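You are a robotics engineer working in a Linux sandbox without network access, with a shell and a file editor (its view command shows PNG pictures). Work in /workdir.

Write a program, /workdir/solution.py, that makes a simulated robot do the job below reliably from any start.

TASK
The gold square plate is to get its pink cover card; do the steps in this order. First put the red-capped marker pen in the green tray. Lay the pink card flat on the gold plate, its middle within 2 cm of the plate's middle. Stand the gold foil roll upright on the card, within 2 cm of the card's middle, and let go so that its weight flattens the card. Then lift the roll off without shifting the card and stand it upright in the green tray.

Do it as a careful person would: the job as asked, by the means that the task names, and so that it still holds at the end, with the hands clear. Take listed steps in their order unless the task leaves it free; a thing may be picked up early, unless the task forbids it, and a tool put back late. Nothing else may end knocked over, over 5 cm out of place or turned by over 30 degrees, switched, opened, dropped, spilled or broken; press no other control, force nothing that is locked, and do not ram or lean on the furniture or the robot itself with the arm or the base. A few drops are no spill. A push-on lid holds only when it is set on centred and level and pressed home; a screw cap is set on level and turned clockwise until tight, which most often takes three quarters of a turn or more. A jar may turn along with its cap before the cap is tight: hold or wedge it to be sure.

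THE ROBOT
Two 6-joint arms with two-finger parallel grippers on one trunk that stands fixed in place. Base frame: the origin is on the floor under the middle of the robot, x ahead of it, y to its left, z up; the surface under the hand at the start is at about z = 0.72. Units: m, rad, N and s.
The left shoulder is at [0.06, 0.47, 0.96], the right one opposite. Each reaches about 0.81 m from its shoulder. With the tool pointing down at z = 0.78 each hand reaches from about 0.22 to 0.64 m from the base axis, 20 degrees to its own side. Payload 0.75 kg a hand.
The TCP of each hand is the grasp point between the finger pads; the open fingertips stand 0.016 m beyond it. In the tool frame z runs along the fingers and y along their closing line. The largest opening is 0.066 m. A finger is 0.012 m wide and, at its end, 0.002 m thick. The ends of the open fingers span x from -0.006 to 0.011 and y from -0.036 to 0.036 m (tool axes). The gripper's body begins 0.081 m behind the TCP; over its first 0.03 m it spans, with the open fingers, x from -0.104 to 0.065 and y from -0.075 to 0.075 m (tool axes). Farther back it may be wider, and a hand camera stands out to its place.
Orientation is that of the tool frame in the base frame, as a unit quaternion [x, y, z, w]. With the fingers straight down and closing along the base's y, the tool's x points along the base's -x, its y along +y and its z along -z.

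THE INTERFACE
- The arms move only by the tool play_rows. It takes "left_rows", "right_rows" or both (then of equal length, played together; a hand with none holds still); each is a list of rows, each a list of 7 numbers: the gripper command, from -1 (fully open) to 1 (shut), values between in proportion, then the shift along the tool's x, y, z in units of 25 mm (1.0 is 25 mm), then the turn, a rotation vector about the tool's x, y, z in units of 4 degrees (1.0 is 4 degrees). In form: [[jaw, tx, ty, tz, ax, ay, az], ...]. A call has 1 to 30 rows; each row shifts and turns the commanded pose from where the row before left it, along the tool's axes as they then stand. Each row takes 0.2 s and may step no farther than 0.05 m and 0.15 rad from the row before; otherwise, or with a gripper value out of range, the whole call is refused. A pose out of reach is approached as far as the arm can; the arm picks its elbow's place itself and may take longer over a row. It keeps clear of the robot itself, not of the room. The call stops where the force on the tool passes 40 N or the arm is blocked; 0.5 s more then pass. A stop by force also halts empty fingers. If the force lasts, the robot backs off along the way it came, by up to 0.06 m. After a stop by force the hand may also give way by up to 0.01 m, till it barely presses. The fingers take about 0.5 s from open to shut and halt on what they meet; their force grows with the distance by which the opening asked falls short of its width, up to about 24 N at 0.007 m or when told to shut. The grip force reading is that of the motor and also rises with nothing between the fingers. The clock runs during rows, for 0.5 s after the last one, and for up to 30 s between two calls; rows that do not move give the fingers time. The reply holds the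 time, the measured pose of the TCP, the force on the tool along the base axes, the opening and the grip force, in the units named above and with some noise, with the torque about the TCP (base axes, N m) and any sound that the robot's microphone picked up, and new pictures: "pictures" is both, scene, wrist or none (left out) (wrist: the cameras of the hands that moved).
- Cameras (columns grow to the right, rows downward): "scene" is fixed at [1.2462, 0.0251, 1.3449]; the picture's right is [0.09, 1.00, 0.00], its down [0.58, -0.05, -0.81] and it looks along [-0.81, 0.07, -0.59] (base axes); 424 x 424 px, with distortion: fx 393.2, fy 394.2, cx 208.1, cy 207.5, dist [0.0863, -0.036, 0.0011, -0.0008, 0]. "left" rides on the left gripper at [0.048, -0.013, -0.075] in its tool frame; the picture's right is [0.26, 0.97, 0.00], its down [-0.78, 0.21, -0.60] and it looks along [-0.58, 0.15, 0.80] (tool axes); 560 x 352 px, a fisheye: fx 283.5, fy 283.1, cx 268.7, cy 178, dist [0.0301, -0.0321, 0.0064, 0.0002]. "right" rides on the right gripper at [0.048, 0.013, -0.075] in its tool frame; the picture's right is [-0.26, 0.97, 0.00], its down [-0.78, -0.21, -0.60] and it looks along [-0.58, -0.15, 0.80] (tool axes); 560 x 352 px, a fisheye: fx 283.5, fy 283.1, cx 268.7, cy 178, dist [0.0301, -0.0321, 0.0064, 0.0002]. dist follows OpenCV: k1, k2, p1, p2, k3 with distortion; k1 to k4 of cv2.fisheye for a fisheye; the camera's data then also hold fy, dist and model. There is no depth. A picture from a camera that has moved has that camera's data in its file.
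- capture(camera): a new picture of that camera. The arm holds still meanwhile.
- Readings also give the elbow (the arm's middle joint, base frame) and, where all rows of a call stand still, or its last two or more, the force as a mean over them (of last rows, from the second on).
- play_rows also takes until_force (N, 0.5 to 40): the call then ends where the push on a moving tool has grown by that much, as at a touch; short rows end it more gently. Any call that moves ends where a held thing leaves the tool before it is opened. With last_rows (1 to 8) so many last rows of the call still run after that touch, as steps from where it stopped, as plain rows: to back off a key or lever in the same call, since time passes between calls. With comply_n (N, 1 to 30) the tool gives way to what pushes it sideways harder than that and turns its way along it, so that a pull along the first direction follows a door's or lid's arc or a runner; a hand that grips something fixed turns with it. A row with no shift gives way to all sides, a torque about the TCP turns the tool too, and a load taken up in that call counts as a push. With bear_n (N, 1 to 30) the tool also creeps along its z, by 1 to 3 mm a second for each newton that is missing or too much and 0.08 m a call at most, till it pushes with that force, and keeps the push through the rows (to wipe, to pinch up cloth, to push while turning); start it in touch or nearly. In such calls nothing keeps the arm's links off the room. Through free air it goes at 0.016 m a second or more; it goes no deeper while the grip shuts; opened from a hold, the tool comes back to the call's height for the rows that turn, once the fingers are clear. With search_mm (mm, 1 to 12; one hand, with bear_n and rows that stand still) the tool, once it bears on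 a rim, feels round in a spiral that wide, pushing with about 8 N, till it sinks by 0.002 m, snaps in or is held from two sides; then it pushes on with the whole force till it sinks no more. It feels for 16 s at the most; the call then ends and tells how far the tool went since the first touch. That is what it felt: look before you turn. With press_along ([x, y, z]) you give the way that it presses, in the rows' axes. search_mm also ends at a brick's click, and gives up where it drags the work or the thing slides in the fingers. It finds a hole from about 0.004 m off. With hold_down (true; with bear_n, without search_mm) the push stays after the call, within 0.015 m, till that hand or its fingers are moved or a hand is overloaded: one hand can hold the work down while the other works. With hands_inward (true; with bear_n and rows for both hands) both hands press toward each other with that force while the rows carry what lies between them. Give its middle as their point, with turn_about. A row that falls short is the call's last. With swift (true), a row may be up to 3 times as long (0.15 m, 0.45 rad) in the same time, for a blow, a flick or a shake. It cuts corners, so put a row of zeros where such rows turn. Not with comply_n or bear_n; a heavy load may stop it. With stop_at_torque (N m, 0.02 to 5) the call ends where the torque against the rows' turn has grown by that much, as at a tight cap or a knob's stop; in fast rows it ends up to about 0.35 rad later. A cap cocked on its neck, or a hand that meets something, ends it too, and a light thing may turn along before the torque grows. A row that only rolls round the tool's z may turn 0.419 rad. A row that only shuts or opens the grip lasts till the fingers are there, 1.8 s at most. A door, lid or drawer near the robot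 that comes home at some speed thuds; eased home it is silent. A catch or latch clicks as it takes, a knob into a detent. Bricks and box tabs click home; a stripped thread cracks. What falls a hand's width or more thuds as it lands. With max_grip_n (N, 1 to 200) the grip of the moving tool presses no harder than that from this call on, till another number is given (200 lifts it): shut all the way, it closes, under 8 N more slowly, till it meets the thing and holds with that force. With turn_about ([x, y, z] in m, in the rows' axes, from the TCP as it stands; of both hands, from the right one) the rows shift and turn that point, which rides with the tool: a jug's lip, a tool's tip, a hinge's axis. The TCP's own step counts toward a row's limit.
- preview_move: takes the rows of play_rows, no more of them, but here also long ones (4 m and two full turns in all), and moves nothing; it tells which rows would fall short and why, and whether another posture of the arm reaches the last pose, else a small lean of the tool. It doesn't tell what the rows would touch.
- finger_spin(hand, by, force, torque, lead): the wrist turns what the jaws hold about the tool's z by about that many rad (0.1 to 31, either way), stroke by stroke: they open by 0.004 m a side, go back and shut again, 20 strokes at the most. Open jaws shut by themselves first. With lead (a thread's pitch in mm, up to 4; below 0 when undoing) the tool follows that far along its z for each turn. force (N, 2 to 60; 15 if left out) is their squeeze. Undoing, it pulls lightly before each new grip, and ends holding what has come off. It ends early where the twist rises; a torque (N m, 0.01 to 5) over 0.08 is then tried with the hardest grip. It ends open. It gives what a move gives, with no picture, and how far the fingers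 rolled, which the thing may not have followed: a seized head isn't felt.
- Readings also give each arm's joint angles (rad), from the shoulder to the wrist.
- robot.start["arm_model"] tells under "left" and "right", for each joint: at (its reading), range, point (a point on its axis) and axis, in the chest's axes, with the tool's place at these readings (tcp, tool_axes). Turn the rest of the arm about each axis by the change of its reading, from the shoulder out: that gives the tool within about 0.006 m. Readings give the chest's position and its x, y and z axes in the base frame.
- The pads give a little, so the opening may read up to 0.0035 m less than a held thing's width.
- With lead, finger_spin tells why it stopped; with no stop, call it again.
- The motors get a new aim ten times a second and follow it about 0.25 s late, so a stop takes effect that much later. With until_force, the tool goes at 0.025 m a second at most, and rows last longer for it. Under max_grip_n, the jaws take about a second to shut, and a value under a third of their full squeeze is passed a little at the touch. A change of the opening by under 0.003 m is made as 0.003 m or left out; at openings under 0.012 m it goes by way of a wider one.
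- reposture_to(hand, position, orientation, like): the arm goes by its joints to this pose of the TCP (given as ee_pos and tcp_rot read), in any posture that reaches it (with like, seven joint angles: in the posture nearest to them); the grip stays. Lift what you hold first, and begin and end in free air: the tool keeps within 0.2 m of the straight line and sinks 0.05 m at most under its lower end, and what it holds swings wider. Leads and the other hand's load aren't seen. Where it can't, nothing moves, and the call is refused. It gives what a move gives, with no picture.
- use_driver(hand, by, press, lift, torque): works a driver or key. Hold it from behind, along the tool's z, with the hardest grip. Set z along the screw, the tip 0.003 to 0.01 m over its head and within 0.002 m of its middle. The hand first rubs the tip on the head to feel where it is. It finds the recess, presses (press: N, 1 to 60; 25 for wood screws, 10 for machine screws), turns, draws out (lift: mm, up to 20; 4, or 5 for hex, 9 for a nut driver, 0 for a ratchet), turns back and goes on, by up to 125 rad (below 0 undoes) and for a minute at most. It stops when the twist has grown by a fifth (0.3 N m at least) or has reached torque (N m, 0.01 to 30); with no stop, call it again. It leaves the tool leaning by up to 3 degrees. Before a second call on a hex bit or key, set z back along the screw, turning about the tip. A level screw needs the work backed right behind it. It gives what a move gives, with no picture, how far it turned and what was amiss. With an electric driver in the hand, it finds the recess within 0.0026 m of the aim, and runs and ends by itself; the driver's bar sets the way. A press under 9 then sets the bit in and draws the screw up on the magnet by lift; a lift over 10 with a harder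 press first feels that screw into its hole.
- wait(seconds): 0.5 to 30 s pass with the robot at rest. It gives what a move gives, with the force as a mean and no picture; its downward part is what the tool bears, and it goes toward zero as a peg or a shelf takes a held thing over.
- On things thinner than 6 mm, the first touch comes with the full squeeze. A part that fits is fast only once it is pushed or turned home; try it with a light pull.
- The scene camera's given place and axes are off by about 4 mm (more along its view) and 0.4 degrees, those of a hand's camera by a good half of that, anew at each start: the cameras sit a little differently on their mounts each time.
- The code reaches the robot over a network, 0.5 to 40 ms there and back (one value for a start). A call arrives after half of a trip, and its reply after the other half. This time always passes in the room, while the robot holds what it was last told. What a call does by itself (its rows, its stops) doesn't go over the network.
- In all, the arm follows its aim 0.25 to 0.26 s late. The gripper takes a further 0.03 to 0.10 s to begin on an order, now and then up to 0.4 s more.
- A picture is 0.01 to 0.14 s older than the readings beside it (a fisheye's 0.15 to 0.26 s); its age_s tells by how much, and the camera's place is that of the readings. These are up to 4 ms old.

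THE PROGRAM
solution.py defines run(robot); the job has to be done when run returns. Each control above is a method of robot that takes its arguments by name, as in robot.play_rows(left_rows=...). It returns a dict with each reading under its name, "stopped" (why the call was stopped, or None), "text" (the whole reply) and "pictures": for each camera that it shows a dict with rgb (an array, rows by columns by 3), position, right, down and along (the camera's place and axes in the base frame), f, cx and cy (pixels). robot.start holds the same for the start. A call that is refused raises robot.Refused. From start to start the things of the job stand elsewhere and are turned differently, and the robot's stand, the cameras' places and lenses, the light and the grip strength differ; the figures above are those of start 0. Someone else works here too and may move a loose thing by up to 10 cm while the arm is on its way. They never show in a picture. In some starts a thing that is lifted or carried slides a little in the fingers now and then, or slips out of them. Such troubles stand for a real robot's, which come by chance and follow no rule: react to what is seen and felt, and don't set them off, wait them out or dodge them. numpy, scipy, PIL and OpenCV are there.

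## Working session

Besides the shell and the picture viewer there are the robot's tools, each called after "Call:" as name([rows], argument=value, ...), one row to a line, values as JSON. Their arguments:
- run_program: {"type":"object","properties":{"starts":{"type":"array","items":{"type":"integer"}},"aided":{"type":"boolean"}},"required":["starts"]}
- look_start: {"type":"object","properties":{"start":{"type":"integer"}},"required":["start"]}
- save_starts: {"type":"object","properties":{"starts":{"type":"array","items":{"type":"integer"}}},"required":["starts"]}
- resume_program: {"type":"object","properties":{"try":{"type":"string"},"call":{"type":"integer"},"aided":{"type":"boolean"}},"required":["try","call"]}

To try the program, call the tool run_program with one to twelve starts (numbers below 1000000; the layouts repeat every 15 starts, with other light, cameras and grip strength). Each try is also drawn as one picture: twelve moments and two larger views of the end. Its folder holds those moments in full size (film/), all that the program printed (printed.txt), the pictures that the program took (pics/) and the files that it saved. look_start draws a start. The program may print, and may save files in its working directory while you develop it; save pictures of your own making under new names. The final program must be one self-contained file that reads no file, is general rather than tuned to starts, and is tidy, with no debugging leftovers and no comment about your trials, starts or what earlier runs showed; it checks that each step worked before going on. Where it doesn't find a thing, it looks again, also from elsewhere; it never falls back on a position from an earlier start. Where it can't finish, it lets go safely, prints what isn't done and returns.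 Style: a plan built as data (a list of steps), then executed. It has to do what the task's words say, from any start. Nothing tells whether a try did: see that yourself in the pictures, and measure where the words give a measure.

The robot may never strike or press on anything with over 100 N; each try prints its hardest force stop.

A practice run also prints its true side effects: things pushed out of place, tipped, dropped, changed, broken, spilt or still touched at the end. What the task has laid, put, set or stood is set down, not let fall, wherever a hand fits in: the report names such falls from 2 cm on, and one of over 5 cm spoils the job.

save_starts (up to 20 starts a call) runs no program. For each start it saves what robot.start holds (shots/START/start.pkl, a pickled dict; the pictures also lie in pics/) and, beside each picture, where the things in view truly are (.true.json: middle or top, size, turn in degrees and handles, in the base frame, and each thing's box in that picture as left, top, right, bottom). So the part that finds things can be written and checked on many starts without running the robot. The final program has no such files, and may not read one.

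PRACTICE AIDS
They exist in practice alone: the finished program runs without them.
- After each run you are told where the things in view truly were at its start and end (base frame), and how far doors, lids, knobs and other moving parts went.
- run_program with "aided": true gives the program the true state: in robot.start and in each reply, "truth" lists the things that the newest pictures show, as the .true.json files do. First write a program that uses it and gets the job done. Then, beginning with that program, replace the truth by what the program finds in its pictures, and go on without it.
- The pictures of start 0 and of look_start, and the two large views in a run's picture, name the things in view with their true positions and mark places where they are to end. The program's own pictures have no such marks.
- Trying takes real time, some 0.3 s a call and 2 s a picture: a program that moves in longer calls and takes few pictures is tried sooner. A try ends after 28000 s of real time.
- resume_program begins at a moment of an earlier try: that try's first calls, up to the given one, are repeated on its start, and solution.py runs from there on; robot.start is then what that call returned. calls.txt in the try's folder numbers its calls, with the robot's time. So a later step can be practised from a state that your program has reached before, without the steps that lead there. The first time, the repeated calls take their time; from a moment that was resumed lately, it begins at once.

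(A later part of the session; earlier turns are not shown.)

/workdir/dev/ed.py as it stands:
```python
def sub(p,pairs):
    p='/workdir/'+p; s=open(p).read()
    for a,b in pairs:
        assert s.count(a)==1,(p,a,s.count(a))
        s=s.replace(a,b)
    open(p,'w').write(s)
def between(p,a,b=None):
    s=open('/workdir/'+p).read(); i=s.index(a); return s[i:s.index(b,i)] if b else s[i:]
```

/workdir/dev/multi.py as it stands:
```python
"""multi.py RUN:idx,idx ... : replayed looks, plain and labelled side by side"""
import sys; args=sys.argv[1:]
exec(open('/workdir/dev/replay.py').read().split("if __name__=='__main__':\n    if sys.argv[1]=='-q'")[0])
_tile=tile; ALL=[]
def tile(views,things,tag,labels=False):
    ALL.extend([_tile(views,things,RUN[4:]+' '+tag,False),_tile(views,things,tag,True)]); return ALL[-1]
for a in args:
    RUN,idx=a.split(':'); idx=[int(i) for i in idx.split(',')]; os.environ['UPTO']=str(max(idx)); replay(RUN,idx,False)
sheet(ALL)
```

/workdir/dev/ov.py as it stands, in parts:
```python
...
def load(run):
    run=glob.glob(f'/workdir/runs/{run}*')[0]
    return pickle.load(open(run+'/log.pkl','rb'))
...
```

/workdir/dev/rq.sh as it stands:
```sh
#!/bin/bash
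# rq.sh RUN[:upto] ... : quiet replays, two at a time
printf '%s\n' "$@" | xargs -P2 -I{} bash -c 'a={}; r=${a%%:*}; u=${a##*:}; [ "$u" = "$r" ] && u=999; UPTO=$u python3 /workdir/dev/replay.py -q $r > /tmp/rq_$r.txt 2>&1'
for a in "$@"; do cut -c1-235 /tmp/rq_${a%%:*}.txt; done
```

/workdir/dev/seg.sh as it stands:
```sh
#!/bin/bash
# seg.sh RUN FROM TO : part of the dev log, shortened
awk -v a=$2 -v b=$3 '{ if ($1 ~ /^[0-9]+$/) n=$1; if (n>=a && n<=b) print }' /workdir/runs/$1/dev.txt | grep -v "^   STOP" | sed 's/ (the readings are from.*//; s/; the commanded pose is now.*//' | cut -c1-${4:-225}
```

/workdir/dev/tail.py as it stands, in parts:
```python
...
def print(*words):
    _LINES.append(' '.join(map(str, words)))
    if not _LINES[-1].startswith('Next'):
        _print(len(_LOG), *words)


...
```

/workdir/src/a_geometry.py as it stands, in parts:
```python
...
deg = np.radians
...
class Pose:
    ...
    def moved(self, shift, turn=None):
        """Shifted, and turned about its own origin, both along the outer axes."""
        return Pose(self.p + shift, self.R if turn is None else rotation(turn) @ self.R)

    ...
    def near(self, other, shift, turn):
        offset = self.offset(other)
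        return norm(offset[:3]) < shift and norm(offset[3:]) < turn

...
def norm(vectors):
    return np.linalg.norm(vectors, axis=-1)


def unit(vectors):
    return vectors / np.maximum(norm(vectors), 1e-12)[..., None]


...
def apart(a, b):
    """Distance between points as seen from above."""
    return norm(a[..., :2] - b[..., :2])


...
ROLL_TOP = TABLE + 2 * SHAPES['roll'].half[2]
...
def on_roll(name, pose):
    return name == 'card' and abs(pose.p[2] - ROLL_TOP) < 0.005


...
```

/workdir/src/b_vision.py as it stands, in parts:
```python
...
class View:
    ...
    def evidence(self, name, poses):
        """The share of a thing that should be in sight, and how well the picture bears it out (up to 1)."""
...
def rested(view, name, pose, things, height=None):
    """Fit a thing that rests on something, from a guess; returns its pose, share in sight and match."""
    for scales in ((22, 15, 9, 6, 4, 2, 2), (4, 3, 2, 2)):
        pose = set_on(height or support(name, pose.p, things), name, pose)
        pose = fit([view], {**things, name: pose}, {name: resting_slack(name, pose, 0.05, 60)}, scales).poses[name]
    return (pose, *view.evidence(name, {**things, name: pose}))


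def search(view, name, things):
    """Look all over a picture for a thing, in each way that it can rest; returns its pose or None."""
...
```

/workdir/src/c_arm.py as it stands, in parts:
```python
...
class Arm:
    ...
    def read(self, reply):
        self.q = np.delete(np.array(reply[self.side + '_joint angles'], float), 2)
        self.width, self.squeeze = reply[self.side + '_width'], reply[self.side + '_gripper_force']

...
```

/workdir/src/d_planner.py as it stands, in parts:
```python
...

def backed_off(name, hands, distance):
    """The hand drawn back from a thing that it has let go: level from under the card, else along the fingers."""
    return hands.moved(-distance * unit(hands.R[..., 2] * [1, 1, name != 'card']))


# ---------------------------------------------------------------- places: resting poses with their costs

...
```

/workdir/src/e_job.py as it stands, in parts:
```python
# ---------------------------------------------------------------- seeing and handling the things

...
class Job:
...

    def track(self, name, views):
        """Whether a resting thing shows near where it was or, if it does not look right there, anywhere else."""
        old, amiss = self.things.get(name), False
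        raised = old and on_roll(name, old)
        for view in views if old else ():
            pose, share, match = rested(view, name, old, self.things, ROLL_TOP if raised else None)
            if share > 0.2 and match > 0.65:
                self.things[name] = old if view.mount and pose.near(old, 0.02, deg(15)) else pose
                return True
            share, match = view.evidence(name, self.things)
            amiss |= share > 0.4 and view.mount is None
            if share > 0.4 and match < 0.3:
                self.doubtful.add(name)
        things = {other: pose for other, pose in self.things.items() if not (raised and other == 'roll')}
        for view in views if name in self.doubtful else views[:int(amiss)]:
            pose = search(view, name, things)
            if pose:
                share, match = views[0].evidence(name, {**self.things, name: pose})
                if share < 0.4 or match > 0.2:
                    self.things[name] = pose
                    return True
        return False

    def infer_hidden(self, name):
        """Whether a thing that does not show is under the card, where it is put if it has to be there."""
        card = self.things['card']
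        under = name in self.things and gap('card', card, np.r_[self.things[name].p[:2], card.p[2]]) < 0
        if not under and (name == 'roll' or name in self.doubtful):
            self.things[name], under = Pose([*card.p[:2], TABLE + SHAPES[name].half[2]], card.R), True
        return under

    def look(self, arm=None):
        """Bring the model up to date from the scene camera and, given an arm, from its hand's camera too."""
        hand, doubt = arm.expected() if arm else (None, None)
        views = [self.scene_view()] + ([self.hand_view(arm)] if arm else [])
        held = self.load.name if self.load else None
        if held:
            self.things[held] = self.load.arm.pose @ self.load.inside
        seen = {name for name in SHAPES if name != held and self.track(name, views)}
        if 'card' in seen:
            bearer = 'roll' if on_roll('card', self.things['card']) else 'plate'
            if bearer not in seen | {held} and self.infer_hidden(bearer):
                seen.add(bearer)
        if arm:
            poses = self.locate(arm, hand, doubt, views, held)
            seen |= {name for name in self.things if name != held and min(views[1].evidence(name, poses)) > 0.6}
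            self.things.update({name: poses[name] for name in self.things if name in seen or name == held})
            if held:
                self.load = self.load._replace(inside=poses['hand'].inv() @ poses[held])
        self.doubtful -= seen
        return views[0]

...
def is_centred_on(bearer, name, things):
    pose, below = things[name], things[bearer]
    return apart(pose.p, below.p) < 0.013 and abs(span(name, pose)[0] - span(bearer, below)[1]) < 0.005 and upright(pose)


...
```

```bash
cd /workdir && for s in 23 29; do bash dev/seg.sh 016_start$s 0 12 230; done; bash dev/seg.sh 016_start16 26 40 230; bash dev/seg.sh 016_start24 22 36 230; bash dev/seg.sh 016_start25 140 157 230
```

```text
    1   2.9 travel 0.0s left to [ 310.  470. 1000.] dip 90 err [ 0.1 -0.8  4. ] [-0.  -0.9 -0.3] q [0.0, -0.35, 2.12, 0.0, 1.36, -0.0] w 66.0
    2   8.2 travel 0.0s right to [ 310. -470. 1000.] dip 90 err [0.2 0.  3.5] [ 0.5 -1.1  0.1] q [-0.01, -0.35, 2.12, 0.01, 1.35, -0.01] w 66.0
    3   8.2 look 0.6s tray[4,4,1] card[3,8,0] roll[3,8,1] plate[3,7,1] pen[2,5,0]
Next: put the marker pen in the tray
    4  15.2 travel 0.0s left to [463. 260. 804.] dip 57 err [ 0.3 -1.  -2.8] [ 0.1  0.2 -0.1] q [0.57, 0.96, 1.01, -0.2, 1.73, -0.02] w 66.0
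    6  15.2 look 0.6s tray[4,4,1] card[3,8,0] roll[3,8,1] plate[3,6,1] pen![2,5,0] | left off [-3.7  2.5 -2.3] [-2.7  0.2 -1.3] loc [-0.5  0.5 -0.3]
    7  17.0 jaw 40 -> 39.9/0.1
    8  17.9 move left to [463. 260. 804.] err [ 0.3  1.3 -0.4] [ 0.1  0.1 -0. ] w 39.9/0.0 play [ 7. -9. 29.  2.]
the pen is no longer where it was
    9  22.2 travel 0.0s left to [ 310.  470. 1000.] dip 90 err [-0.6 -0.2  0.9] [-0.5 -0.1  0.4] q [0.02, -0.32, 2.1, -0.02, 1.39, 0.06] w 39.9
   11  23.3 look 0.1s tray[4,4,1] card[3,8,0] roll[3,8,1] plate[3,7,1] pen[3,5,0]
Next: put the marker pen in the tray
   12  28.5 travel 0.0s left to [432. 301. 816.] dip 78 err [-0.4  0.2  1.4] [ 0.  -0.2 -0.1] q [0.46, 0.56, 1.61, -0.07, 1.2, -0.15] w 66.0
    1   2.0 travel 0.0s left to [ 310.  470. 1000.] dip 90 err [-0.8 -1.1  3. ] [-0.1 -0.7  0.1] q [0.0, -0.35, 2.12, 0.0, 1.36, 0.0] w 66.0
    2   7.9 travel 0.0s right to [ 310. -470. 1000.] dip 90 err [-0.1 -0.7  3.5] [ 0.7 -1.   0.1] q [-0.01, -0.35, 2.12, 0.01, 1.36, -0.02] w 66.0
    3   7.9 look 0.5s tray[-4,-5,1] card[-4,-4,0] roll[-5,-3,1] plate[-4,-4,1] pen[-3,-5,0]
Next: put the marker pen in the tray
    4  11.7 travel 0.0s left to [284. 453. 803.] dip 58 err [ 1.9 -0.4 -0.6] [-0.1 -0.2  0.1] q [0.32, 0.32, 2.26, -0.31, 1.08, -0.31] w 66.0
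    6  11.7 look 0.5s tray[-4,-5,1] card[-4,-4,0] roll[-5,-2,1] plate[-4,-3,1] pen![-3,-5,0] | left off [ 4.5 -4.  -0.5] [-1.   0.1 -5.2] loc [-0.  -0.2 -0.2]
    7  13.3 jaw 40 -> 39.9/0.1
    8  14.4 move left to [284. 453. 803.] err [-0.6 -0.8 -0.7] [-0.3  0.1  0.2] w 39.9/0.0 play [ 1. -6. 27.  9.]
the pen is no longer where it was
    9  17.5 travel 0.0s left to [ 310.  470. 1000.] dip 90 err [-2.4  0.2  1. ] [ 0.  -0.1 -0. ] q [-0.03, -0.34, 2.12, 0.02, 1.38, 0.05] w 39.9
   11  18.6 look 0.1s tray[-4,-5,1] card[-4,-4,0] roll[-4,-3,1] plate[-4,-4,1] pen[-3,-5,0]
Next: put the marker pen in the tray
   12  22.5 travel 0.0s left to [288. 471. 811.] dip 65 err [ 0.5  0.1 -0.1] [ 0.1 -0.1 -0.4] q [0.1, 0.25, 2.27, -0.15, 1.06, -0.6] w 66.0
   26  30.2 look 0.6s tray[-1,6,1] card[-2,13,0] roll[-2,12,1] plate[-2,9,1] pen![-4,22,-5] | right off [-1.7  2.6 -3.8] [-2.5 -1.7  4.4] loc [-0.2  0.2  0.4] | slid [ 0.3 -1.6  1.1] [-0.5  3.1  0.1] tilt 18
   28  39.7 travel 0.0s right to [ 475. -106.  773.] dip 57 err [-8.   5.3 -1.2] [0.5 1.1 0.4] q [0.52, 0.93, 1.17, 0.68, 1.13, -2.56] w 15.5
   30  39.7 look 0.7s tray[0,5,1] card[-2,13,0] roll[-2,12,1] plate[-3,10,1] pen![-14,15,-3] | right off [-2.6  4.3 -1.2] [-0.7 -0.7  4.4] loc [0.4 0.3 1.1] | slid [ 0.5 -1.8  1.7] [-0.6  2.8  0.4] tilt 15
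   33  43.1 move right to [ 475. -108.  761.] err [-0.5 -0.  -1.8] [-0.   0.3 -0.1] w 15.5/33.0 play [-1. -3. 41.  6.]
   34  44.6 move right to [ 475. -108.  748.] err [0.9 0.2 1.2] [ 0.1  0.1 -0.5] w 15.5/33.3 play [-1. -3. 41.  6.]
   35  46.3 jaw 28 -> 27.5/0.0
   36  49.2 move right to [ 495. -137.  803.] err [-10.1   6.1 -13.8] [-0.   2.   0.1] w 27.5/0.1 play [-12. -17.  29.   4.]
   38  49.2 look 0.4s tray[0,6,1] card[-3,13,0] roll[-1,11,1] plate[-2,9,1] pen[-8,11,0] | right off [-1.   5.1 -0.9] [-0.8 -0.6  4.3] loc [1.1 0.6 1.3]
   40  59.0 travel 0.0s right to [ 310. -470. 1000.] dip 90 err [-2.3  3.1 -1.7] [ 1.1 -0.1  0.2] q [-0.04, -0.37, 2.16, 0.05, 1.32, 0.0] w 27.5
   23  37.4 travel 0.0s left to [534.   4. 766.] dip 58 err [ 2.4 -0.1 -0.6] [-0.2 -0.4  0.2] q [0.74, 1.1, 0.84, 0.31, 0.7, 2.37] w 18.6
   25  37.4 look 0.6s tray[1,4,1] card[-4,15,0] roll[-4,14,1] plate[-6,13,1] pen![-1,3,2] | left off [ 4.1 10.4  3.2] [-3.1  5.1  6.3] loc [ 0.4 -1.4  1.8] | slid [-0.2  0.1 -0.8] [ 1.1 -0.8 -1.6] tilt 3
   29  41.9 move left to [534.   4. 752.] err [ 0.9 -1.2  1.9] [ 0.2 -0.2  0.1] w 18.6/30.4 play [10. -4. 46.  4.]
   30  43.6 move left to [534.   4. 739.] err [ 1.9 -0.8  3.6] [-0.3 -0.5  0.2] w 18.6/31.5 play [10. -4. 46.  4.]
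   31  45.2 jaw 40 -> 39.6/0.2
   32  48.1 move left to [520.  36. 794.] err [ -2.4   1.1 -12.2] [0.5 0.9 0.1] w 39.6/0.1 play [  5. -11.  44.   8.]
   34  48.1 look 0.2s tray[0,5,1] card[-4,15,0] roll[-4,14,1] plate[-6,13,1] pen[-1,4,0] | left off [ 4.2 10.3  3.1] [-3.1  5.   6.4] loc [ 0.3 -1.2  1.4]
   36  58.7 travel 0.0s left to [ 310.  470. 1000.] dip 90 err [-1.9  1.6  2.1] [ 0.2 -1.2 -0. ] q [0.04, -0.36, 2.13, -0.07, 1.33, -0.06] w 39.6
  141 187.9 look 0.7s tray[-2,0,1] card[-4,6,0] roll![-6,5,0] plate[-5,4,1] pen[-4,2,0] | right off [-0.2 -0.4  5.5] [1.6 2.  0.1] loc [ 0.5  0.4 -0.3] | slid [-0.5 -0.4  0.2] [ 0.4  0.3 -0.3] tilt 0
  142 193.4 travel 0.0s right to [ 674. -241.  813.] dip 51 err [4.2 1.7 8.4] [ 0.3 -1.3  0.1] q [0.25, 0.95, 1.01, 0.61, 0.7, -1.08] w 53.8
  144 193.4 look 0.7s tray[-2,1,1] card[-4,5,0] roll![-3,1,1] plate[-4,3,1] pen[-5,4,0] | right off [-0.4 -4.2  6. ] [2.2 1.  0.1] loc [ 0.4 -1.7  1.5] | slid [-0.  -0.4  1.4] [-0.3 -2.2  0.2] tilt 3
  145 195.4 travel 0.0s right to [ 656. -239.  814.] dip 54 err [-1.7 -0.7 -1.1] [0.1 0.2 0.2] q [0.27, 0.9, 1.12, 0.55, 0.68, -1.04] w 53.8
  147 195.4 look 0.8s tray[-1,1,1] card[-5,6,0] roll![-3,2,0] plate[-4,3,1] pen[-5,2,0] | right off [-0.3 -4.   4.3] [ 2.2  1.2 -0.3] loc [ 0.4 -1.5  0.4] | slid [-0.1 -0.2  1.5] [-0.4 -2.5  0.2] tilt 1
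  149 198.0 move right to [ 657. -240.  801.] err [-0.3  0.3  0.4] [-0.2 -0.2  0.4] w 53.8/28.1 play [ 7. 10. 53. 17.]
  150 200.0 move right to [ 657. -240.  785.] err [2.4 1.3 4.2] [ 0.4 -0.2  0.1] w 53.8/27.9 play [ 7. 10. 53. 17.]
  152 204.4 move right to [ 637. -270.  841.] err [-1.2  0.5 -8.1] [0.3 0.7 0.1] w 65.8/0.1 play [ 6. -1. 39.  9.]
  154 204.4 look 0.6s tray[-4,1,1] card[-4,5,0] roll[-3,1,0] plate[-3,3,1] pen![-30,-15,0] | right off [-0.4 -3.9  5.5] [ 1.9  1.  -0.3] loc [ 0.3 -1.7  1.1]
  156 212.2 travel 0.0s right to [ 310. -470. 1000.] dip 90 err [ 0.1 -0.3  7.2] [ 0.  -1.2 -0.1] q [0.02, -0.35, 2.12, -0.04, 1.33, 0.02] w 65.8
  157 212.2 look 0.1s tray[-2,0,1] card[-5,6,0] roll[-2,1,1] plate[-3,3,1] pen[-4,2,0]
The job is done.
```

```bash
cd /workdir && python3 dev/multi.py 016_start23:6 016_start29:6 016_start16:30,38 016_start25:147,154 016_start24:25,34
```

```text
  6 0.7s tray[1,-2,1] card[0,1,0] roll[0,1,1] plate[0,-1,1] pen![-1,-2,0] | l [-3.7  2.5 -2.3] [-2.7  0.2 -1.3] loc [-0.5  0.5 -0.3]
  6 0.7s tray[0,-1,1] card[0,0,0] roll[-1,2,1] plate[0,1,1] pen![1,-1,0] | l [ 4.5 -4.  -0.5] [-1.   0.1 -5.2] loc [-0.  -0.2 -0.2]
 26 0.8s tray[1,-4,1] card[0,3,0] roll[0,2,1] plate[0,-1,1] pen![-2,12,-5] | r [-1.7  2.6 -3.8] [-2.5 -1.7  4.4] loc [-0.2  0.2  0.4] | slid [ 0.3 -1.6  1.1] [-0.5  3.1  0.1] tilt 5/18
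 30 0.8s tray[2,-5,1] card[0,3,0] roll[0,2,1] plate[-1,0,1] pen![-12,5,-3] | r [-2.6  4.3 -1.2] [-0.7 -0.7  4.4] loc [0.4 0.3 1.1] | slid [ 0.5 -1.8  1.7] [-0.6  2.8  0.4] tilt 2/15
110 0.7s tray[0,-4,1] card[-2,-1,0] roll![-2,0,-3] plate[-8,5,1] pen[-2,-2,0] | l [-5.3  0.5 -0.2] [ 2.8 -1.5 -1.2] loc [-1.1  0.1 -0.8] | slid [-0.1  0.4  1.8] [-0.6 -1.6  0.3] tilt 1/0
154 0.7s tray[-1,-4,1] card[-2,0,0] roll[0,-4,0] plate[0,-2,1] pen![-28,-20,0] | r [-0.4 -3.9  5.5] [ 1.9  1.  -0.3] loc [ 0.3 -1.7  1.1]
  3 0.6s tray[5,-9,1] card[0,2,0] roll[0,0,1] plate[-2,0,1] pen[2,-6,0]
  6 0.3s tray[5,-9,1] card[0,2,0] roll[0,0,1] plate[-1,-1,1] pen[2,-6,0] | l [-5.8  9.9 -3.4] [0.7 0.6 7.4] loc [-0.2  0.7 -0.6]
  9 0.2s tray[5,-9,1] card[0,2,0] roll[0,1,1] plate[-1,-1,1] pen[2,-6,0] | l [-5.5 10.  -4.9] [0.5 0.5 7.6] loc [-0.2  0.6 -0.8]
 12 0.2s tray[5,-9,1] card[0,2,0] roll[0,1,1] plate[-1,-1,1] pen[2,-5,0] | l [-5.4 10.3 -4.7] [0.6 0.3 8. ] loc [ 0.   0.6 -0.6]
 16 0.3s tray[5,-9,1] card[0,2,0] roll[0,1,1] plate[-2,0,1] pen[2,-6,0] | l [-5.6 10.9 -0.7] [0.3 0.  8.3] loc [0.2 0.6 1.2]
 21 0.8s tray[5,-9,1] card[0,2,0] roll[0,1,1] plate[-1,0,1] pen![1,-5,-2] | l [-6.2 10.9 -0.8] [0.4 0.  8.2] loc [-0.1  0.6  1. ] | slid [-0.3  0.2 -0.9] [ 1.   0.  -1.5] tilt 1/2
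 25 0.8s tray[5,-9,1] card[0,2,0] roll[0,1,1] plate[-2,0,1] pen![3,-10,2] | l [ 4.1 10.4  3.2] [-3.1  5.1  6.3] loc [ 0.4 -1.4  1.8] | slid [-0.2  0.1 -0.8] [ 1.1 -0.8 -1.6] tilt 0/3
 34 0.2s tray[4,-8,1] card[0,2,0] roll[0,1,1] plate[-2,0,1] pen[3,-9,0] | l [ 4.2 10.3  3.1] [-3.1  5.   6.4] loc [ 0.3 -1.2  1.4]
```

View /workdir/pics/ov.png

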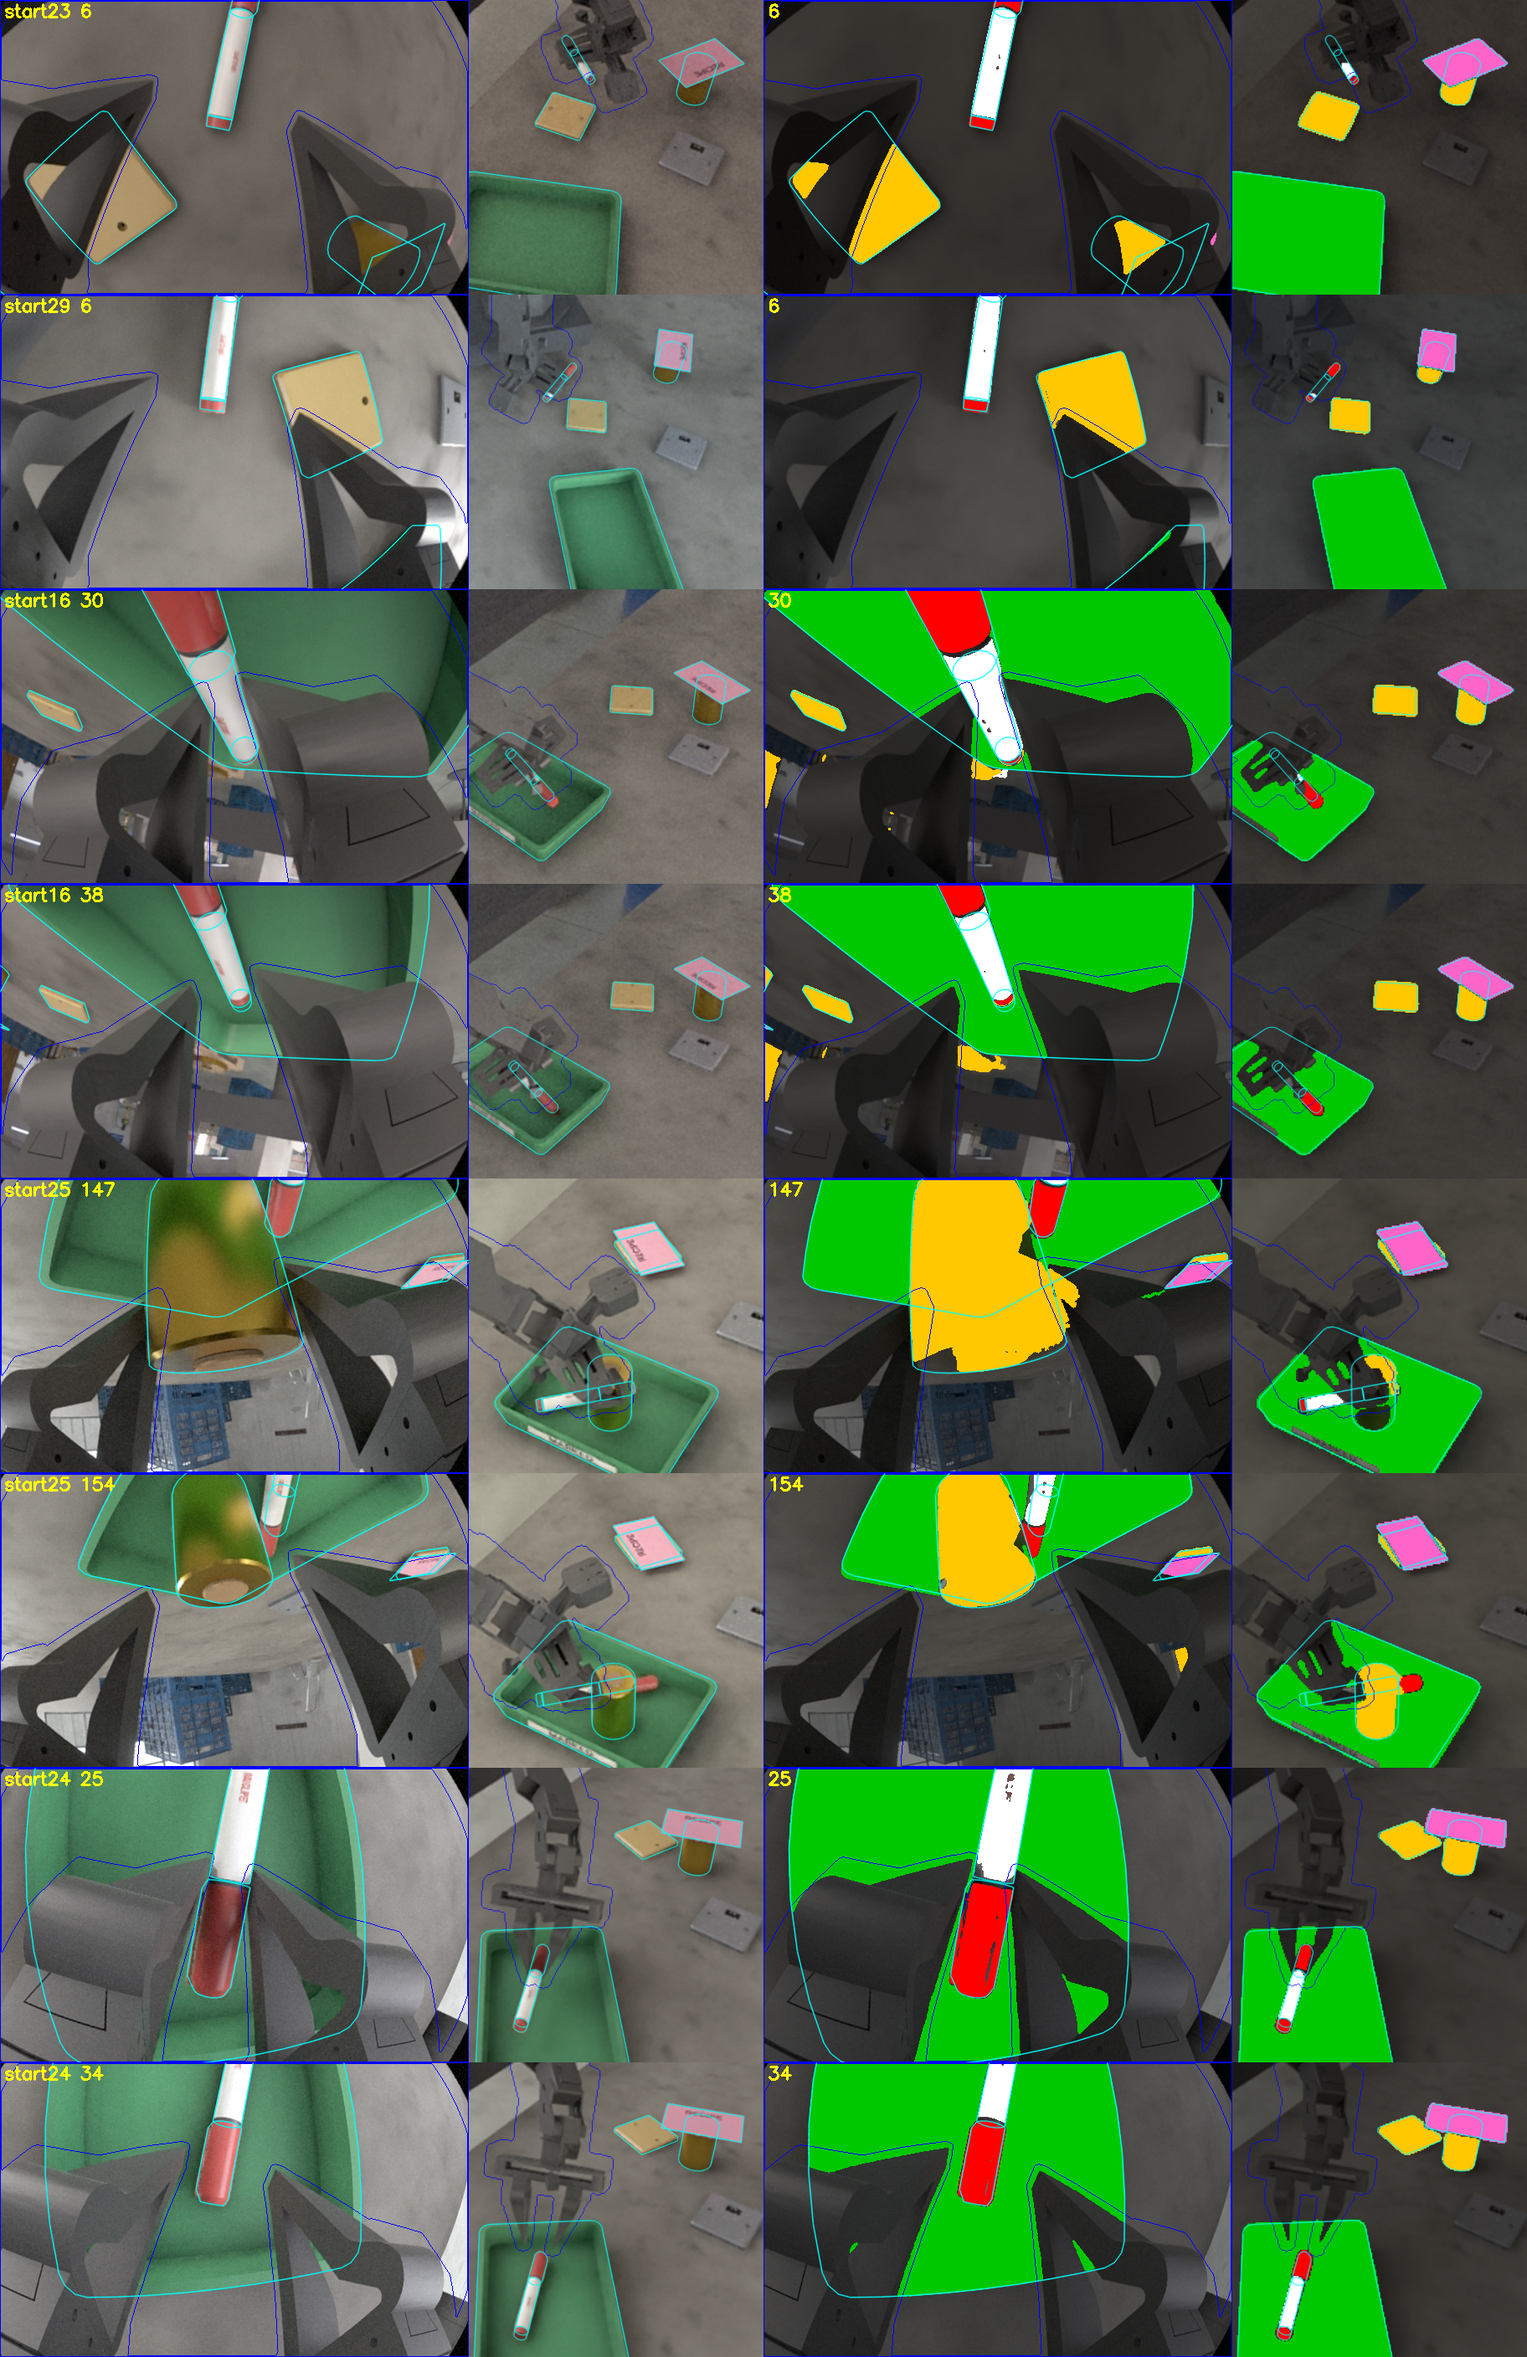

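```bash
cd /workdir && python3 - <<'EOF'
exec(open('/workdir/dev/ed.py').read())
p='src/e_job.py'
sub(p,[(between(p,"    def track(","    def infer_hidden"),'''    def track(self, name, views):
        """Whether a resting thing shows near where it was or, if it does not look right there, anywhere else."""
        old, amiss = self.things.get(name), False
        raised = old and on_roll(name, old)
        for view in views if old else ():
            pose, share, match = rested(view, name, old, self.things, ROLL_TOP if raised else None)
            if share > 0.2 and match > 0.65:
                self.things[name] = old if view.mount and pose.near(old, 0.02, deg(15)) else pose
                return True
            amiss |= view.mount is None and self.question(name, view, self.things)
        things = {other: pose for other, pose in self.things.items() if not (raised and other == 'roll')}
        for view in views if name in self.doubtful else views[:int(amiss)]:
            pose = search(view, name, things)
            if pose:
                share, match = views[0].evidence(name, {**self.things, name: pose})
                if share < 0.4 or match > 0.2:
                    self.things[name] = pose
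                    return True
        return False

    def question(self, name, view, poses):
        """Whether a thing's place is in sight; it is put in doubt if the thing is not there."""
        share, match = view.evidence(name, poses)
        if share > 0.4 and match < 0.3:
            self.doubtful.add(name)
        return share > 0.4

'''),
("""            seen |= {name for name in self.things if name != held and min(views[1].evidence(name, poses)) > 0.6}
""","""            for name in set(self.things) - seen - {held}:
                self.question(name, views[1], poses)
"""),
("apart(pose.p, below.p) < 0.013 and","apart(pose.p, below.p) < 0.018 and"),
])
p='src/d_planner.py'
sub(p,[(between(p,"def backed_off","# ------"),'''def backed_off(name, hands, distance):
    """The hand drawn back from a thing that it has let go: level from under the card, else steeply upward."""
    return hands.moved(-distance * unit(hands.R[..., 2] * [1, 1, 0 if name == 'card' else 1.6]))


''')])
EOF
cat > dev/check.py <<'EOF'
"""check.py RUN... : each step measured on the true state of an aided try"""
exec(open('/workdir/dev/ov.py').read().split("if __name__")[0])
N={'tray':'tray','card':'lot card','roll':'foil roll','plate':'blanking plate','pen':'marker pen'}
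for run in sys.argv[1:]:
    run=os.path.basename(run.rstrip('/')); D=load(run); L=D['log']
    T={t['name']:t for t in D['start'].get('truth') or []}; C=lambda n:np.array(T[N[n]]['centre'])
    first={n:C(n) for n in N if N[n] in T}; stood=[]; laid=None; F=0; fi=0
    for i,l in enumerate(L,1):
        r=l['reply']; T.update({t['name']:t for t in r.get('truth') or []})
        for s in('left','right'):
            if s+'_ft_force' in r and norm(np.array(r[s+'_ft_force']))>F: F,fi=norm(np.array(r[s+'_ft_force'])),i
        if 'model' in l and l['kw'].get('camera')=='scene':
            if laid is None and C('card')[2]<0.74: laid=C('card'); laid_off=apart(laid,C('plate'))
            if laid is not None and apart(C('roll'),C('card'))<0.04 and C('roll')[2]>0.768: stood.append((apart(C('roll'),C('card')),C('card')))
    if not stood: print(run,'roll never stood on the card'); continue
    print(f"{run:14s} card laid {laid_off*1000:4.1f} end {apart(C('card'),C('plate'))*1000:4.1f} | roll on card {min(s[0] for s in stood)*1000:4.1f} | card shift after {apart(C('card'),stood[-1][1])*1000:3.1f} | tray {apart(C('tray'),first['tray'])*1000:3.0f} plate {apart(C('plate'),first['plate'])*1000:3.0f} | top force {F:.0f} at {fi} | calls {len(L)}")
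EOF
python3 dev/check.py runs/016_*; bash dev/rq.sh 016_start23:12 016_start29:12 016_start17:16 016_start21:80 016_start24:84 012_start6:124 | grep -v "^ *[0-9]* [0-9.]*s" | head -40
```

```text
016_start15    card laid  7.1 end  7.1 | roll on card  6.7 | card shift after 0.0 | tray   0 plate   0 | top force 32 at 103 | calls 180
016_start16    card laid  5.0 end  5.0 | roll on card  5.7 | card shift after 0.0 | tray   4 plate   0 | top force 28 at 19 | calls 147
016_start17    card laid  3.0 end  3.2 | roll on card  2.2 | card shift after 0.0 | tray   1 plate   0 | top force 30 at 40 | calls 167
016_start19    card laid  9.2 end 10.0 | roll on card  1.0 | card shift after 0.0 | tray   0 plate   0 | top force 31 at 149 | calls 172
016_start21    card laid  0.0 end  1.0 | roll on card  3.2 | card shift after 0.0 | tray   0 plate   0 | top force 28 at 17 | calls 212
016_start23    card laid  4.5 end  4.5 | roll on card  1.4 | card shift after 0.0 | tray   0 plate   0 | top force 28 at 145 | calls 158
016_start24    card laid  0.0 end  0.0 | roll on card  1.0 | card shift after 0.0 | tray   4 plate   0 | top force 29 at 31 | calls 142
016_start25    card laid  2.2 end  2.2 | roll on card  2.2 | card shift after 0.0 | tray   2 plate   0 | top force 30 at 79 | calls 157
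016_start26    card laid  3.6 end  3.6 | roll on card  1.4 | card shift after 0.0 | tray   0 plate   0 | top force 29 at 47 | calls 189
016_start29    card laid  5.1 end  5.1 | roll on card  1.0 | card shift after 0.0 | tray   3 plate   0 | top force 25 at 119 | calls 132
== 016_start23
== 016_start29
== 016_start17
== 016_start21
== 016_start24
== 012_start6
```

```bash
cd /workdir && cat dev/replay.py; bash dev/seg.sh 016_start16 3 27 230
```

```text
"""replay.py RUN [idx...] : run today's perception on a logged try; errors against the truth. Draws the given looks."""
exec(open('/workdir/dev/ov.py').read().split("if __name__")[0])
import time
N={'tray':'tray','card':'lot card','roll':'foil roll','plate':'blanking plate','pen':'marker pen'}
def replay(run,show=(),verbose=True):
    D=load(run); L=D['log']; pics={}; views=[]
    rb=types.SimpleNamespace(start=D['start'],capture=lambda camera:dict(pictures={camera:pics[camera]}))
    job=Job(rb); A={a.side:a for a in job.arms}; T={t['name']:t for t in D['start'].get('truth') or []}; tiles=[]; shut={'left':False,'right':False}; rows=[]
    for name in ('scene_view','hand_view'):
        def spy(*a,f=getattr(job,name)):
            v=f(*a); views.append((v,pics[a[0].side if a else 'scene'])); return v
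        setattr(job,name,spy)
    for i,l in enumerate(L[:int(os.environ.get('UPTO',999))],1):
        r=l['reply']; T.update({t['name']:t for t in r.get('truth') or []}); pics.update(r.get('pictures') or {})
        for side,a in A.items():
            if side+'_rows' in l['kw']:
                now=l['kw'][side+'_rows'][-1][0]>0.999
                if now and not shut[side]:
                    m=next((k['model'] for k in L[i:] if 'model' in k),{}); n=m.get('load') and m['load'][0]
                    if n:
                        inside=seated(n,a.pose.inv()@job.things[n]); job.load=Load(a,n,inside,inside); job.doubtful.add(n)
                if shut[side] and not now and job.load:
                    job.forget_load()
                shut[side]=now
            if side+'_width' in r and (side+'_rows' in l['kw'] or l['kw'].get('hand')==side): a.read(r)
        if 'model' not in l: continue
        if not l['model'].get('load') and job.load: job.forget_load()
        arm=A.get(l['kw']['camera']); views.clear(); t0=time.time(); note=''
        try: job.look(arm)
        except Trouble as e: note=' TROUBLE '+str(e)
        out=f'{i:3d} {time.time()-t0:.1f}s'; errs={n:(p.p-T[N[n]]['centre'])*1000 for n,p in job.things.items() if N[n] in T}
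        if i<6 or not rows: base=dict(errs); mid=np.median(list(errs.values()),0)*[1,1,0] if errs else 0
        worst=0
        for n,e in errs.items():
            e=e-mid; out+=f" {n}{'!' if n in job.doubtful else ''}{e.round().astype(int).tolist()}".replace(', ',','); worst=max(worst,norm(e))
        if arm:
            e=arm.pose.offset(arm.chain(arm.q)[2]); out+=f' | {arm.side[0]} {e[:3]*1000} {np.degrees(e[3:])} loc {arm.error[8:11]*1000}'
        if job.load:
            e=job.load.inside.offset(job.load.gripped); n=job.load.name; out+=f" | slid {e[:3]*1000} {np.degrees(e[3:])} tilt {np.degrees(np.arccos(abs(job.things[n].R[2,2]))):.0f}/{T.get(N[n],{}).get('tilt')}"
        flag=worst>9 or note or job.doubtful-{job.load and job.load.name} or (job.load and (norm(e[:3])>0.004 or norm(e[3:])>deg(4)))
        rows.append(out)
        if (verbose or flag) and i<=int(os.environ.get('UPTO',999)): print(out+note)
        if i in show: tiles.append(tile([(setattr(v,'camera',arm.pose@v.mount) if v.mount else None,(v,p))[1] for v,p in views],job.things,str(i),bool(os.environ.get('L'))))
    if tiles: sheet(tiles,per=2 if len(tiles)>1 else 1)
if __name__=='__main__':
    if sys.argv[1]=='-q':
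        for run in sys.argv[2:]: print('==',run); replay(os.path.basename(run.rstrip('/')),verbose=False)
    else: replay(sys.argv[1],[int(a) for a in sys.argv[2:]],not sys.argv[2:])
    3   8.6 look 0.6s tray[-1,6,1] card[-2,13,0] roll[-2,12,1] plate[-2,10,1] pen[-1,8,0]
Next: put the marker pen in the tray
    5  17.1 travel 0.0s right to [345.  83. 812.] dip 60 err [-1.   1.2  1.3] [ 0.3 -0.1 -0.3] q [1.06, 0.8, 1.25, 0.19, 0.57, -1.08] w 66.0
    7  17.1 look 0.3s tray[-1,6,1] card[-2,13,0] roll[-2,11,0] plate[-2,6,0] pen[-3,13,0] | right off [-0.7  3.3 -5.6] [-2.5 -1.9  4.3] loc [ 0.2  0.5 -0.3]
    9  17.1 look 0.3s tray[-1,6,1] card[-2,13,0] roll[-2,11,0] plate[-2,7,1] pen[-3,13,0] | right off [-0.5  3.2 -5. ] [-2.5 -1.8  4.4] loc [ 0.2  0.5 -0.1]
   10  19.4 move right to [349. 104. 782.] err [-0.4  1.   1.3] [-0.2 -0.1  0.2] w 40.3/0.0 play [ -3. -10.  25.   4.]
   12  19.4 look 0.2s tray[-1,6,1] card[-2,13,0] roll[-2,11,0] plate[-3,7,1] pen[-1,10,0] | right off [-1.5  4.1 -4.2] [-2.6 -1.8  4.3] loc [0.1 0.7 0.4]
   16  23.8 move right to [357. 123. 743.] err [0.6 0.8 1.5] [ 0.2 -0.   0.1] w 40.0/0.0 play [-11. -10.  21.   5.]
   18  23.8 look 0.2s tray[-1,6,1] card[-2,13,0] roll[-2,11,1] plate[-2,7,1] pen[-5,18,0] | right off [-1.1  3.  -3.5] [-2.6 -2.   4.4] loc [0.3 0.3 0.8]
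   22  27.2 move right to [353. 131. 743.] err [ 4.9 -0.8  2.9] [ 0.3 -0.3 -0.1] w 39.0/0.1 play [-17. -19.  18.  -1.]
   23  28.7 jaw 0 -> 15.5/33.6
   24  30.2 move right to [351. 130. 766.] err [-18.1  -2.5 -23.3] [-1.7  1.6  0.7] w 15.5/33.4 play [-12.  -8.  29.   4.]
   26  30.2 look 0.6s tray[-1,6,1] card[-2,13,0] roll[-2,12,1] plate[-2,9,1] pen![-4,22,-5] | right off [-1.7  2.6 -3.8] [-2.5 -1.7  4.4] loc [-0.2  0.2  0.4] | slid [ 0.3 -1.6  1.1] [-0.5  3.1  0.1] tilt 18
```

```bash
cd /workdir && python3 dev/torq2.py 016_start16 right 4 40 | cut -c1-200; for r in 016_start23 016_start29 016_start17 016_start21 016_start24 012_start6; do cut -c1-200 /tmp/rq_$r.txt; done
```

```text
4 q [0.8, 1.25] 0.57 lag [-2. -7. 13. -6.  4.  4.] dq [ 1072.  1154.  -864.   182.  -789. -1070.] F [-16.  -1.   4.] tau [-0.3 -0.   3.7 -0.2  2.4  0. ]  
5 q [0.8, 1.25] 0.57 lag [-2. -5. 11. -6.  4.  4.] dq [ 0.  2. -2.  0.  0.  0.] F [-18.  -0.   5.] tau [ 0.1 -0.3  3.8 -0.1  2.6  0. ]  
10 q [0.91, 1.15] 0.55 lag [  1.  -3.   2. -11.  15.  -0.] dq [  0. 101. -98.  40. -21.  24.] F [-19.  -0.   5.] tau [ 0.3 -0.1  3.9 -0.1  2.7  0. ]  
13 q [1.05, 1.0] 0.56 lag [-4. -8.  5. -4.  7. -3.] dq [   0.  145. -152.  -12.    4.    5.] F [-26.  -1.   8.] tau [-0.  -0.2  4.8 -0.2  3.5  0. ]  
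14 q [1.05, 1.0] 0.55 lag [-6. -9.  6. -8. 13. -6.] dq [-2.  3.  0. 15. -9. -1.] F [-18.  -0.  11.] tau [ 0.3 -3.6  1.4  0.   1.9  0. ]  
15 q [1.05, 1.0] 0.55 lag [ -6. -11.   5.  -3.   1.   2.] dq [ 3.  0. -1. -8. -2. 10.] F [-23.  -0.  10.] tau [ 0.3 -1.5  3.6 -0.1  3.   0. ]  
16 q [1.06, 0.99] 0.55 lag [ -6. -11.   1.  -6.   4.  -1.] dq [ -1.   2.  -4.   7.   6. -12.] F [-24.  -2.  11.] tau [-1.  -2.   3.3 -0.3  2.9  0. ]  
19 q [1.08, 0.94] 0.58 lag [-13. -14.   1. -11.   4.  -3.] dq [  7.  26. -58. -27.  29.  28.] F [-25.  -3.  11.] tau [-1.3 -2.   3.5 -0.3  3.1  0. ]  
20 q [1.08, 0.93] 0.58 lag [-17. -14. -16. -22.  15.   6.] dq [ 1.  2. -1. -1.  0. 10.] F [ 3. -6. 14.] tau [ -4.3 -10.2  -6.3  -0.4  -2.2   0. ]  
21 q [1.08, 0.94] 0.58 lag [-23. -15. -19. -26.  13.   1.] dq [ -1.   0.   1.   5.  -3. -12.] F [ 8. -6. 16.] tau [ -4.5 -12.1  -8.2  -0.3  -3.1   0. ]  
22 q [1.08, 0.94] 0.58 lag [-28. -18. -20. -24.   3.  -5.] dq [ 0. -2.  2.  7.  1. -3.] F [-3. -7. 12.] tau [-4.5 -7.6 -3.8 -0.5 -1.   0. ]  
23 q [1.08, 0.95] 0.57 lag [-21. -16.  -9. -12.  -2.  -5.] dq [ 7.  2. 11. 12. -5.  0.] F [-13.  -4.  11.] tau [-2.3 -4.8 -0.3 -0.3  0.9  0. ]  
24 q [1.06, 0.98] 0.6 lag [-0. 44. -0. -2. -3. -1.] dq [ 21. -25.  33.   2.  30.  15.] F [ 21.   0. -11.] tau [-0.5  2.7 -2.4 -0.  -2.6  0. ]  
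27 q [0.86, 1.15] 1.08 lag [ 0. 40. -4. -2.  2.  3.] dq [ -524.  -197.   166.   414.   475. -1389.] F [22.  1. -7.] tau [-1.6  0.9 -4.3  0.5 -4.1  0. ]  
28 q [0.93, 1.17] 1.13 lag [ -0. -10.   1.  -2.   4.  -2.] dq [ -58.   72.   22.   43.   52. -155.] F [2. 1. 4.] tau [ 0.5 -2.5 -1.6  0.7 -0.1  0. ]  
31 q [0.96, 1.16] 1.11 lag [ 3. -3.  6.  7. 10. -2.] dq [ -8.  31. -10.  -5. -24. -34.] F [-18.   0.   7.] tau [ 2.3 -0.   4.  -0.3  3.6  0. ]  
32 q [0.96, 1.16] 1.11 lag [ 3. 40. -3.  1. -0. -1.] dq [ -4.   0.   0. -11.   1.   2.] F [16.  1. -9.] tau [-1.3  1.7 -2.9  0.2 -3.4  0. ]  
33 q [0.96, 1.16] 1.11 lag [ 3. 42. -3. -5.  0.  1.] dq [-2. -3.  0.  6.  2.  0.] F [ 13.   1. -10.] tau [-0.6  3.1 -1.4 -0.1 -2.6  0. ]  
34 q [0.98, 1.15] 1.09 lag [-2. -3.  7. -3.  8.  7.] dq [ -1.  21.  -5.   7. -19.  -9.] F [-17.  -2.   6.] tau [ 0.9  0.1  4.  -0.7  3.4  0. ]  
35 q [0.98, 1.15] 1.08 lag [-1. -2.  7.  2.  1.  2.] dq [ 1.  1.  0.  5. -7. -5.] F [-15.   0.   5.] tau [ 1.7  0.7  3.8 -0.5  3.   0. ]  
36 q [0.91, 1.16] 1.2 lag [ 3. 44.  5.  3.  1. -0.] dq [-52. -76.   8. -21. 112.  18.] F [ 1.  1. -9.] tau [ 0.4  4.5  2.  -0.7 -0.4  0. ]  
39 q [-0.01, 1.96] 1.3 lag [  1.  22.  -1.  14.  -1. -16.] dq [-387. -922.  801. -487.  104. 2057.] F [14.  1. -2.] tau [-0.1  0.6 -3.7  0.3 -2.8  0. ]  
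40 q [-0.37, 2.16] 1.32 lag [ -4.  22.  -6.  16.  -3. -13.] dq [-105. -358.  198. -127.   25.  536.] F [12.  1.  2.] tau [ 0.2 -0.  -3.8  0.3 -2.4  0. ]  
== 016_start23
== 016_start29
== 016_start17
== 016_start21
== 016_start24
  3 0.5s tray[5,-9,1] card[0,2,0] roll[0,0,1] plate[-2,0,1] pen[2,-6,0]
  6 0.2s tray[5,-9,1] card[0,2,0] roll[0,0,1] plate[-1,-1,1] pen[2,-6,0] | l [-5.8  9.9 -3.4] [0.7 0.6 7.4] loc [-0.2  0.7 -0.6]
  9 0.3s tray[5,-9,1] card[0,2,0] roll[0,1,1] plate[-1,-1,1] pen[2,-6,0] | l [-5.5 10.  -4.9] [0.5 0.5 7.6] loc [-0.2  0.6 -0.8]
 12 0.2s tray[5,-9,1] card[0,2,0] roll[0,1,1] plate[-1,-1,1] pen[2,-5,0] | l [-5.4 10.3 -4.7] [0.6 0.3 8. ] loc [ 0.   0.6 -0.6]
 16 0.2s tray[5,-9,1] card[0,2,0] roll[0,1,1] plate[-2,0,1] pen[2,-6,0] | l [-5.6 10.9 -0.7] [0.3 0.  8.3] loc [0.2 0.6 1.2]
 21 1.6s tray[5,-9,1] card[0,2,0] roll[0,1,1] plate[-1,0,1] pen![1,-5,-2] | l [-6.2 10.9 -0.8] [0.4 0.  8.2] loc [-0.1  0.6  1. ] | slid [-0.3  0.2 -0.9] [ 1.   0.  -1.5] tilt 1/2
 25 1.0s tray[5,-9,1] card[0,2,0] roll[0,1,1] plate[-2,0,1] pen![3,-10,2] | l [ 4.1 10.4  3.2] [-3.1  5.1  6.3] loc [ 0.4 -1.4  1.8] | slid [-0.2  0.1 -0.8] [ 1.1 -0.8 -1.6] tilt 0/3
 34 0.2s tray[4,-8,1] card[0,2,0] roll[0,1,1] plate[-2,0,1] pen[3,-9,0] | l [ 4.2 10.3  3.1] [-3.1  5.   6.4] loc [ 0.3 -1.2  1.4]
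 38 0.1s tray[5,-8,1] card[0,2,0] roll[0,1,1] plate[-2,0,1] pen[3,-9,0]
 44 0.4s tray[5,-8,1] card[1,1,0] roll[0,0,0] plate[-1,-3,1] pen[3,-9,0] | l [-0.1 30.3 -8.6] [-5.3  1.2  6.1] loc [-0.3  2.2 -1.5]
 47 0.4s tray[5,-8,1] card[1,1,0] roll[0,1,0] plate[-1,-2,1] pen[3,-9,0] | l [ 0.2 31.1 -9.1] [-5.4  1.2  5.9] loc [-0.3  2.7 -1.6]
 51 0.4s tray[5,-8,1] card[0,1,0] roll[-1,1,0] plate[-1,-1,1] pen[3,-9,0] | l [ 0.5 32.1 -8.8] [-5.7  1.1  5.8] loc [-0.1  2.7 -1.1]
 55 0.3s tray[5,-8,1] card[1,0,0] roll[0,0,1] plate[-1,-3,1] pen[3,-9,0] | l [ 0.1 33.4 -9.3] [-6.   1.   5.8] loc [-0.2  2.9 -1.2]
 60 3.5s tray[5,-8,1] card![1,1,3] roll[0,0,0] plate[0,-1,1] pen[3,-9,0] | l [-0.9 31.8 -6.3] [-6.   1.   5.4] loc [-0.8  2.1  1.7] | slid [ 0.2 -1.2  2.5] [ 0.9  0.2 -0.1] tilt 9/10
 63 2.8s tray[5,-8,1] card![0,1,0] roll[1,-2,1] plate[-1,-1,1] pen[3,-9,0] | l [ -5.6  22.1 -10. ] [-5.4 -0.9  6.3] loc [-0.5  1.6 -0.3] | slid [-0.  -1.4  2.7] [ 1.  -0.1  0.1] tilt 26/27
 69 0.3s tray[5,-8,1] card[-2,0,0] roll[1,-2,1] plate[-2,-2,1] pen[3,-9,0] | l [ -4.7  21.6 -11. ] [-5.5 -0.5  6.4] loc [-0.2  1.7 -1.1]
 75 0.1s tray[5,-8,1] card[-3,1,0] roll[1,-2,1] plate[-2,-2,1] pen[3,-9,0]
 79 0.2s tray[4,-7,1] card[-2,-4,0] roll[2,0,1] plate[0,-3,1] pen[3,-9,0] | l [-2.2 13.8  9.3] [-4.   2.6  5.6] loc [-1.8  1.7  1.3]
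 83 0.1s tray[5,-8,1] card[-2,1,0] roll[1,0,1] plate[0,-3,1] pen[3,-9,0]
== 012_start6
```

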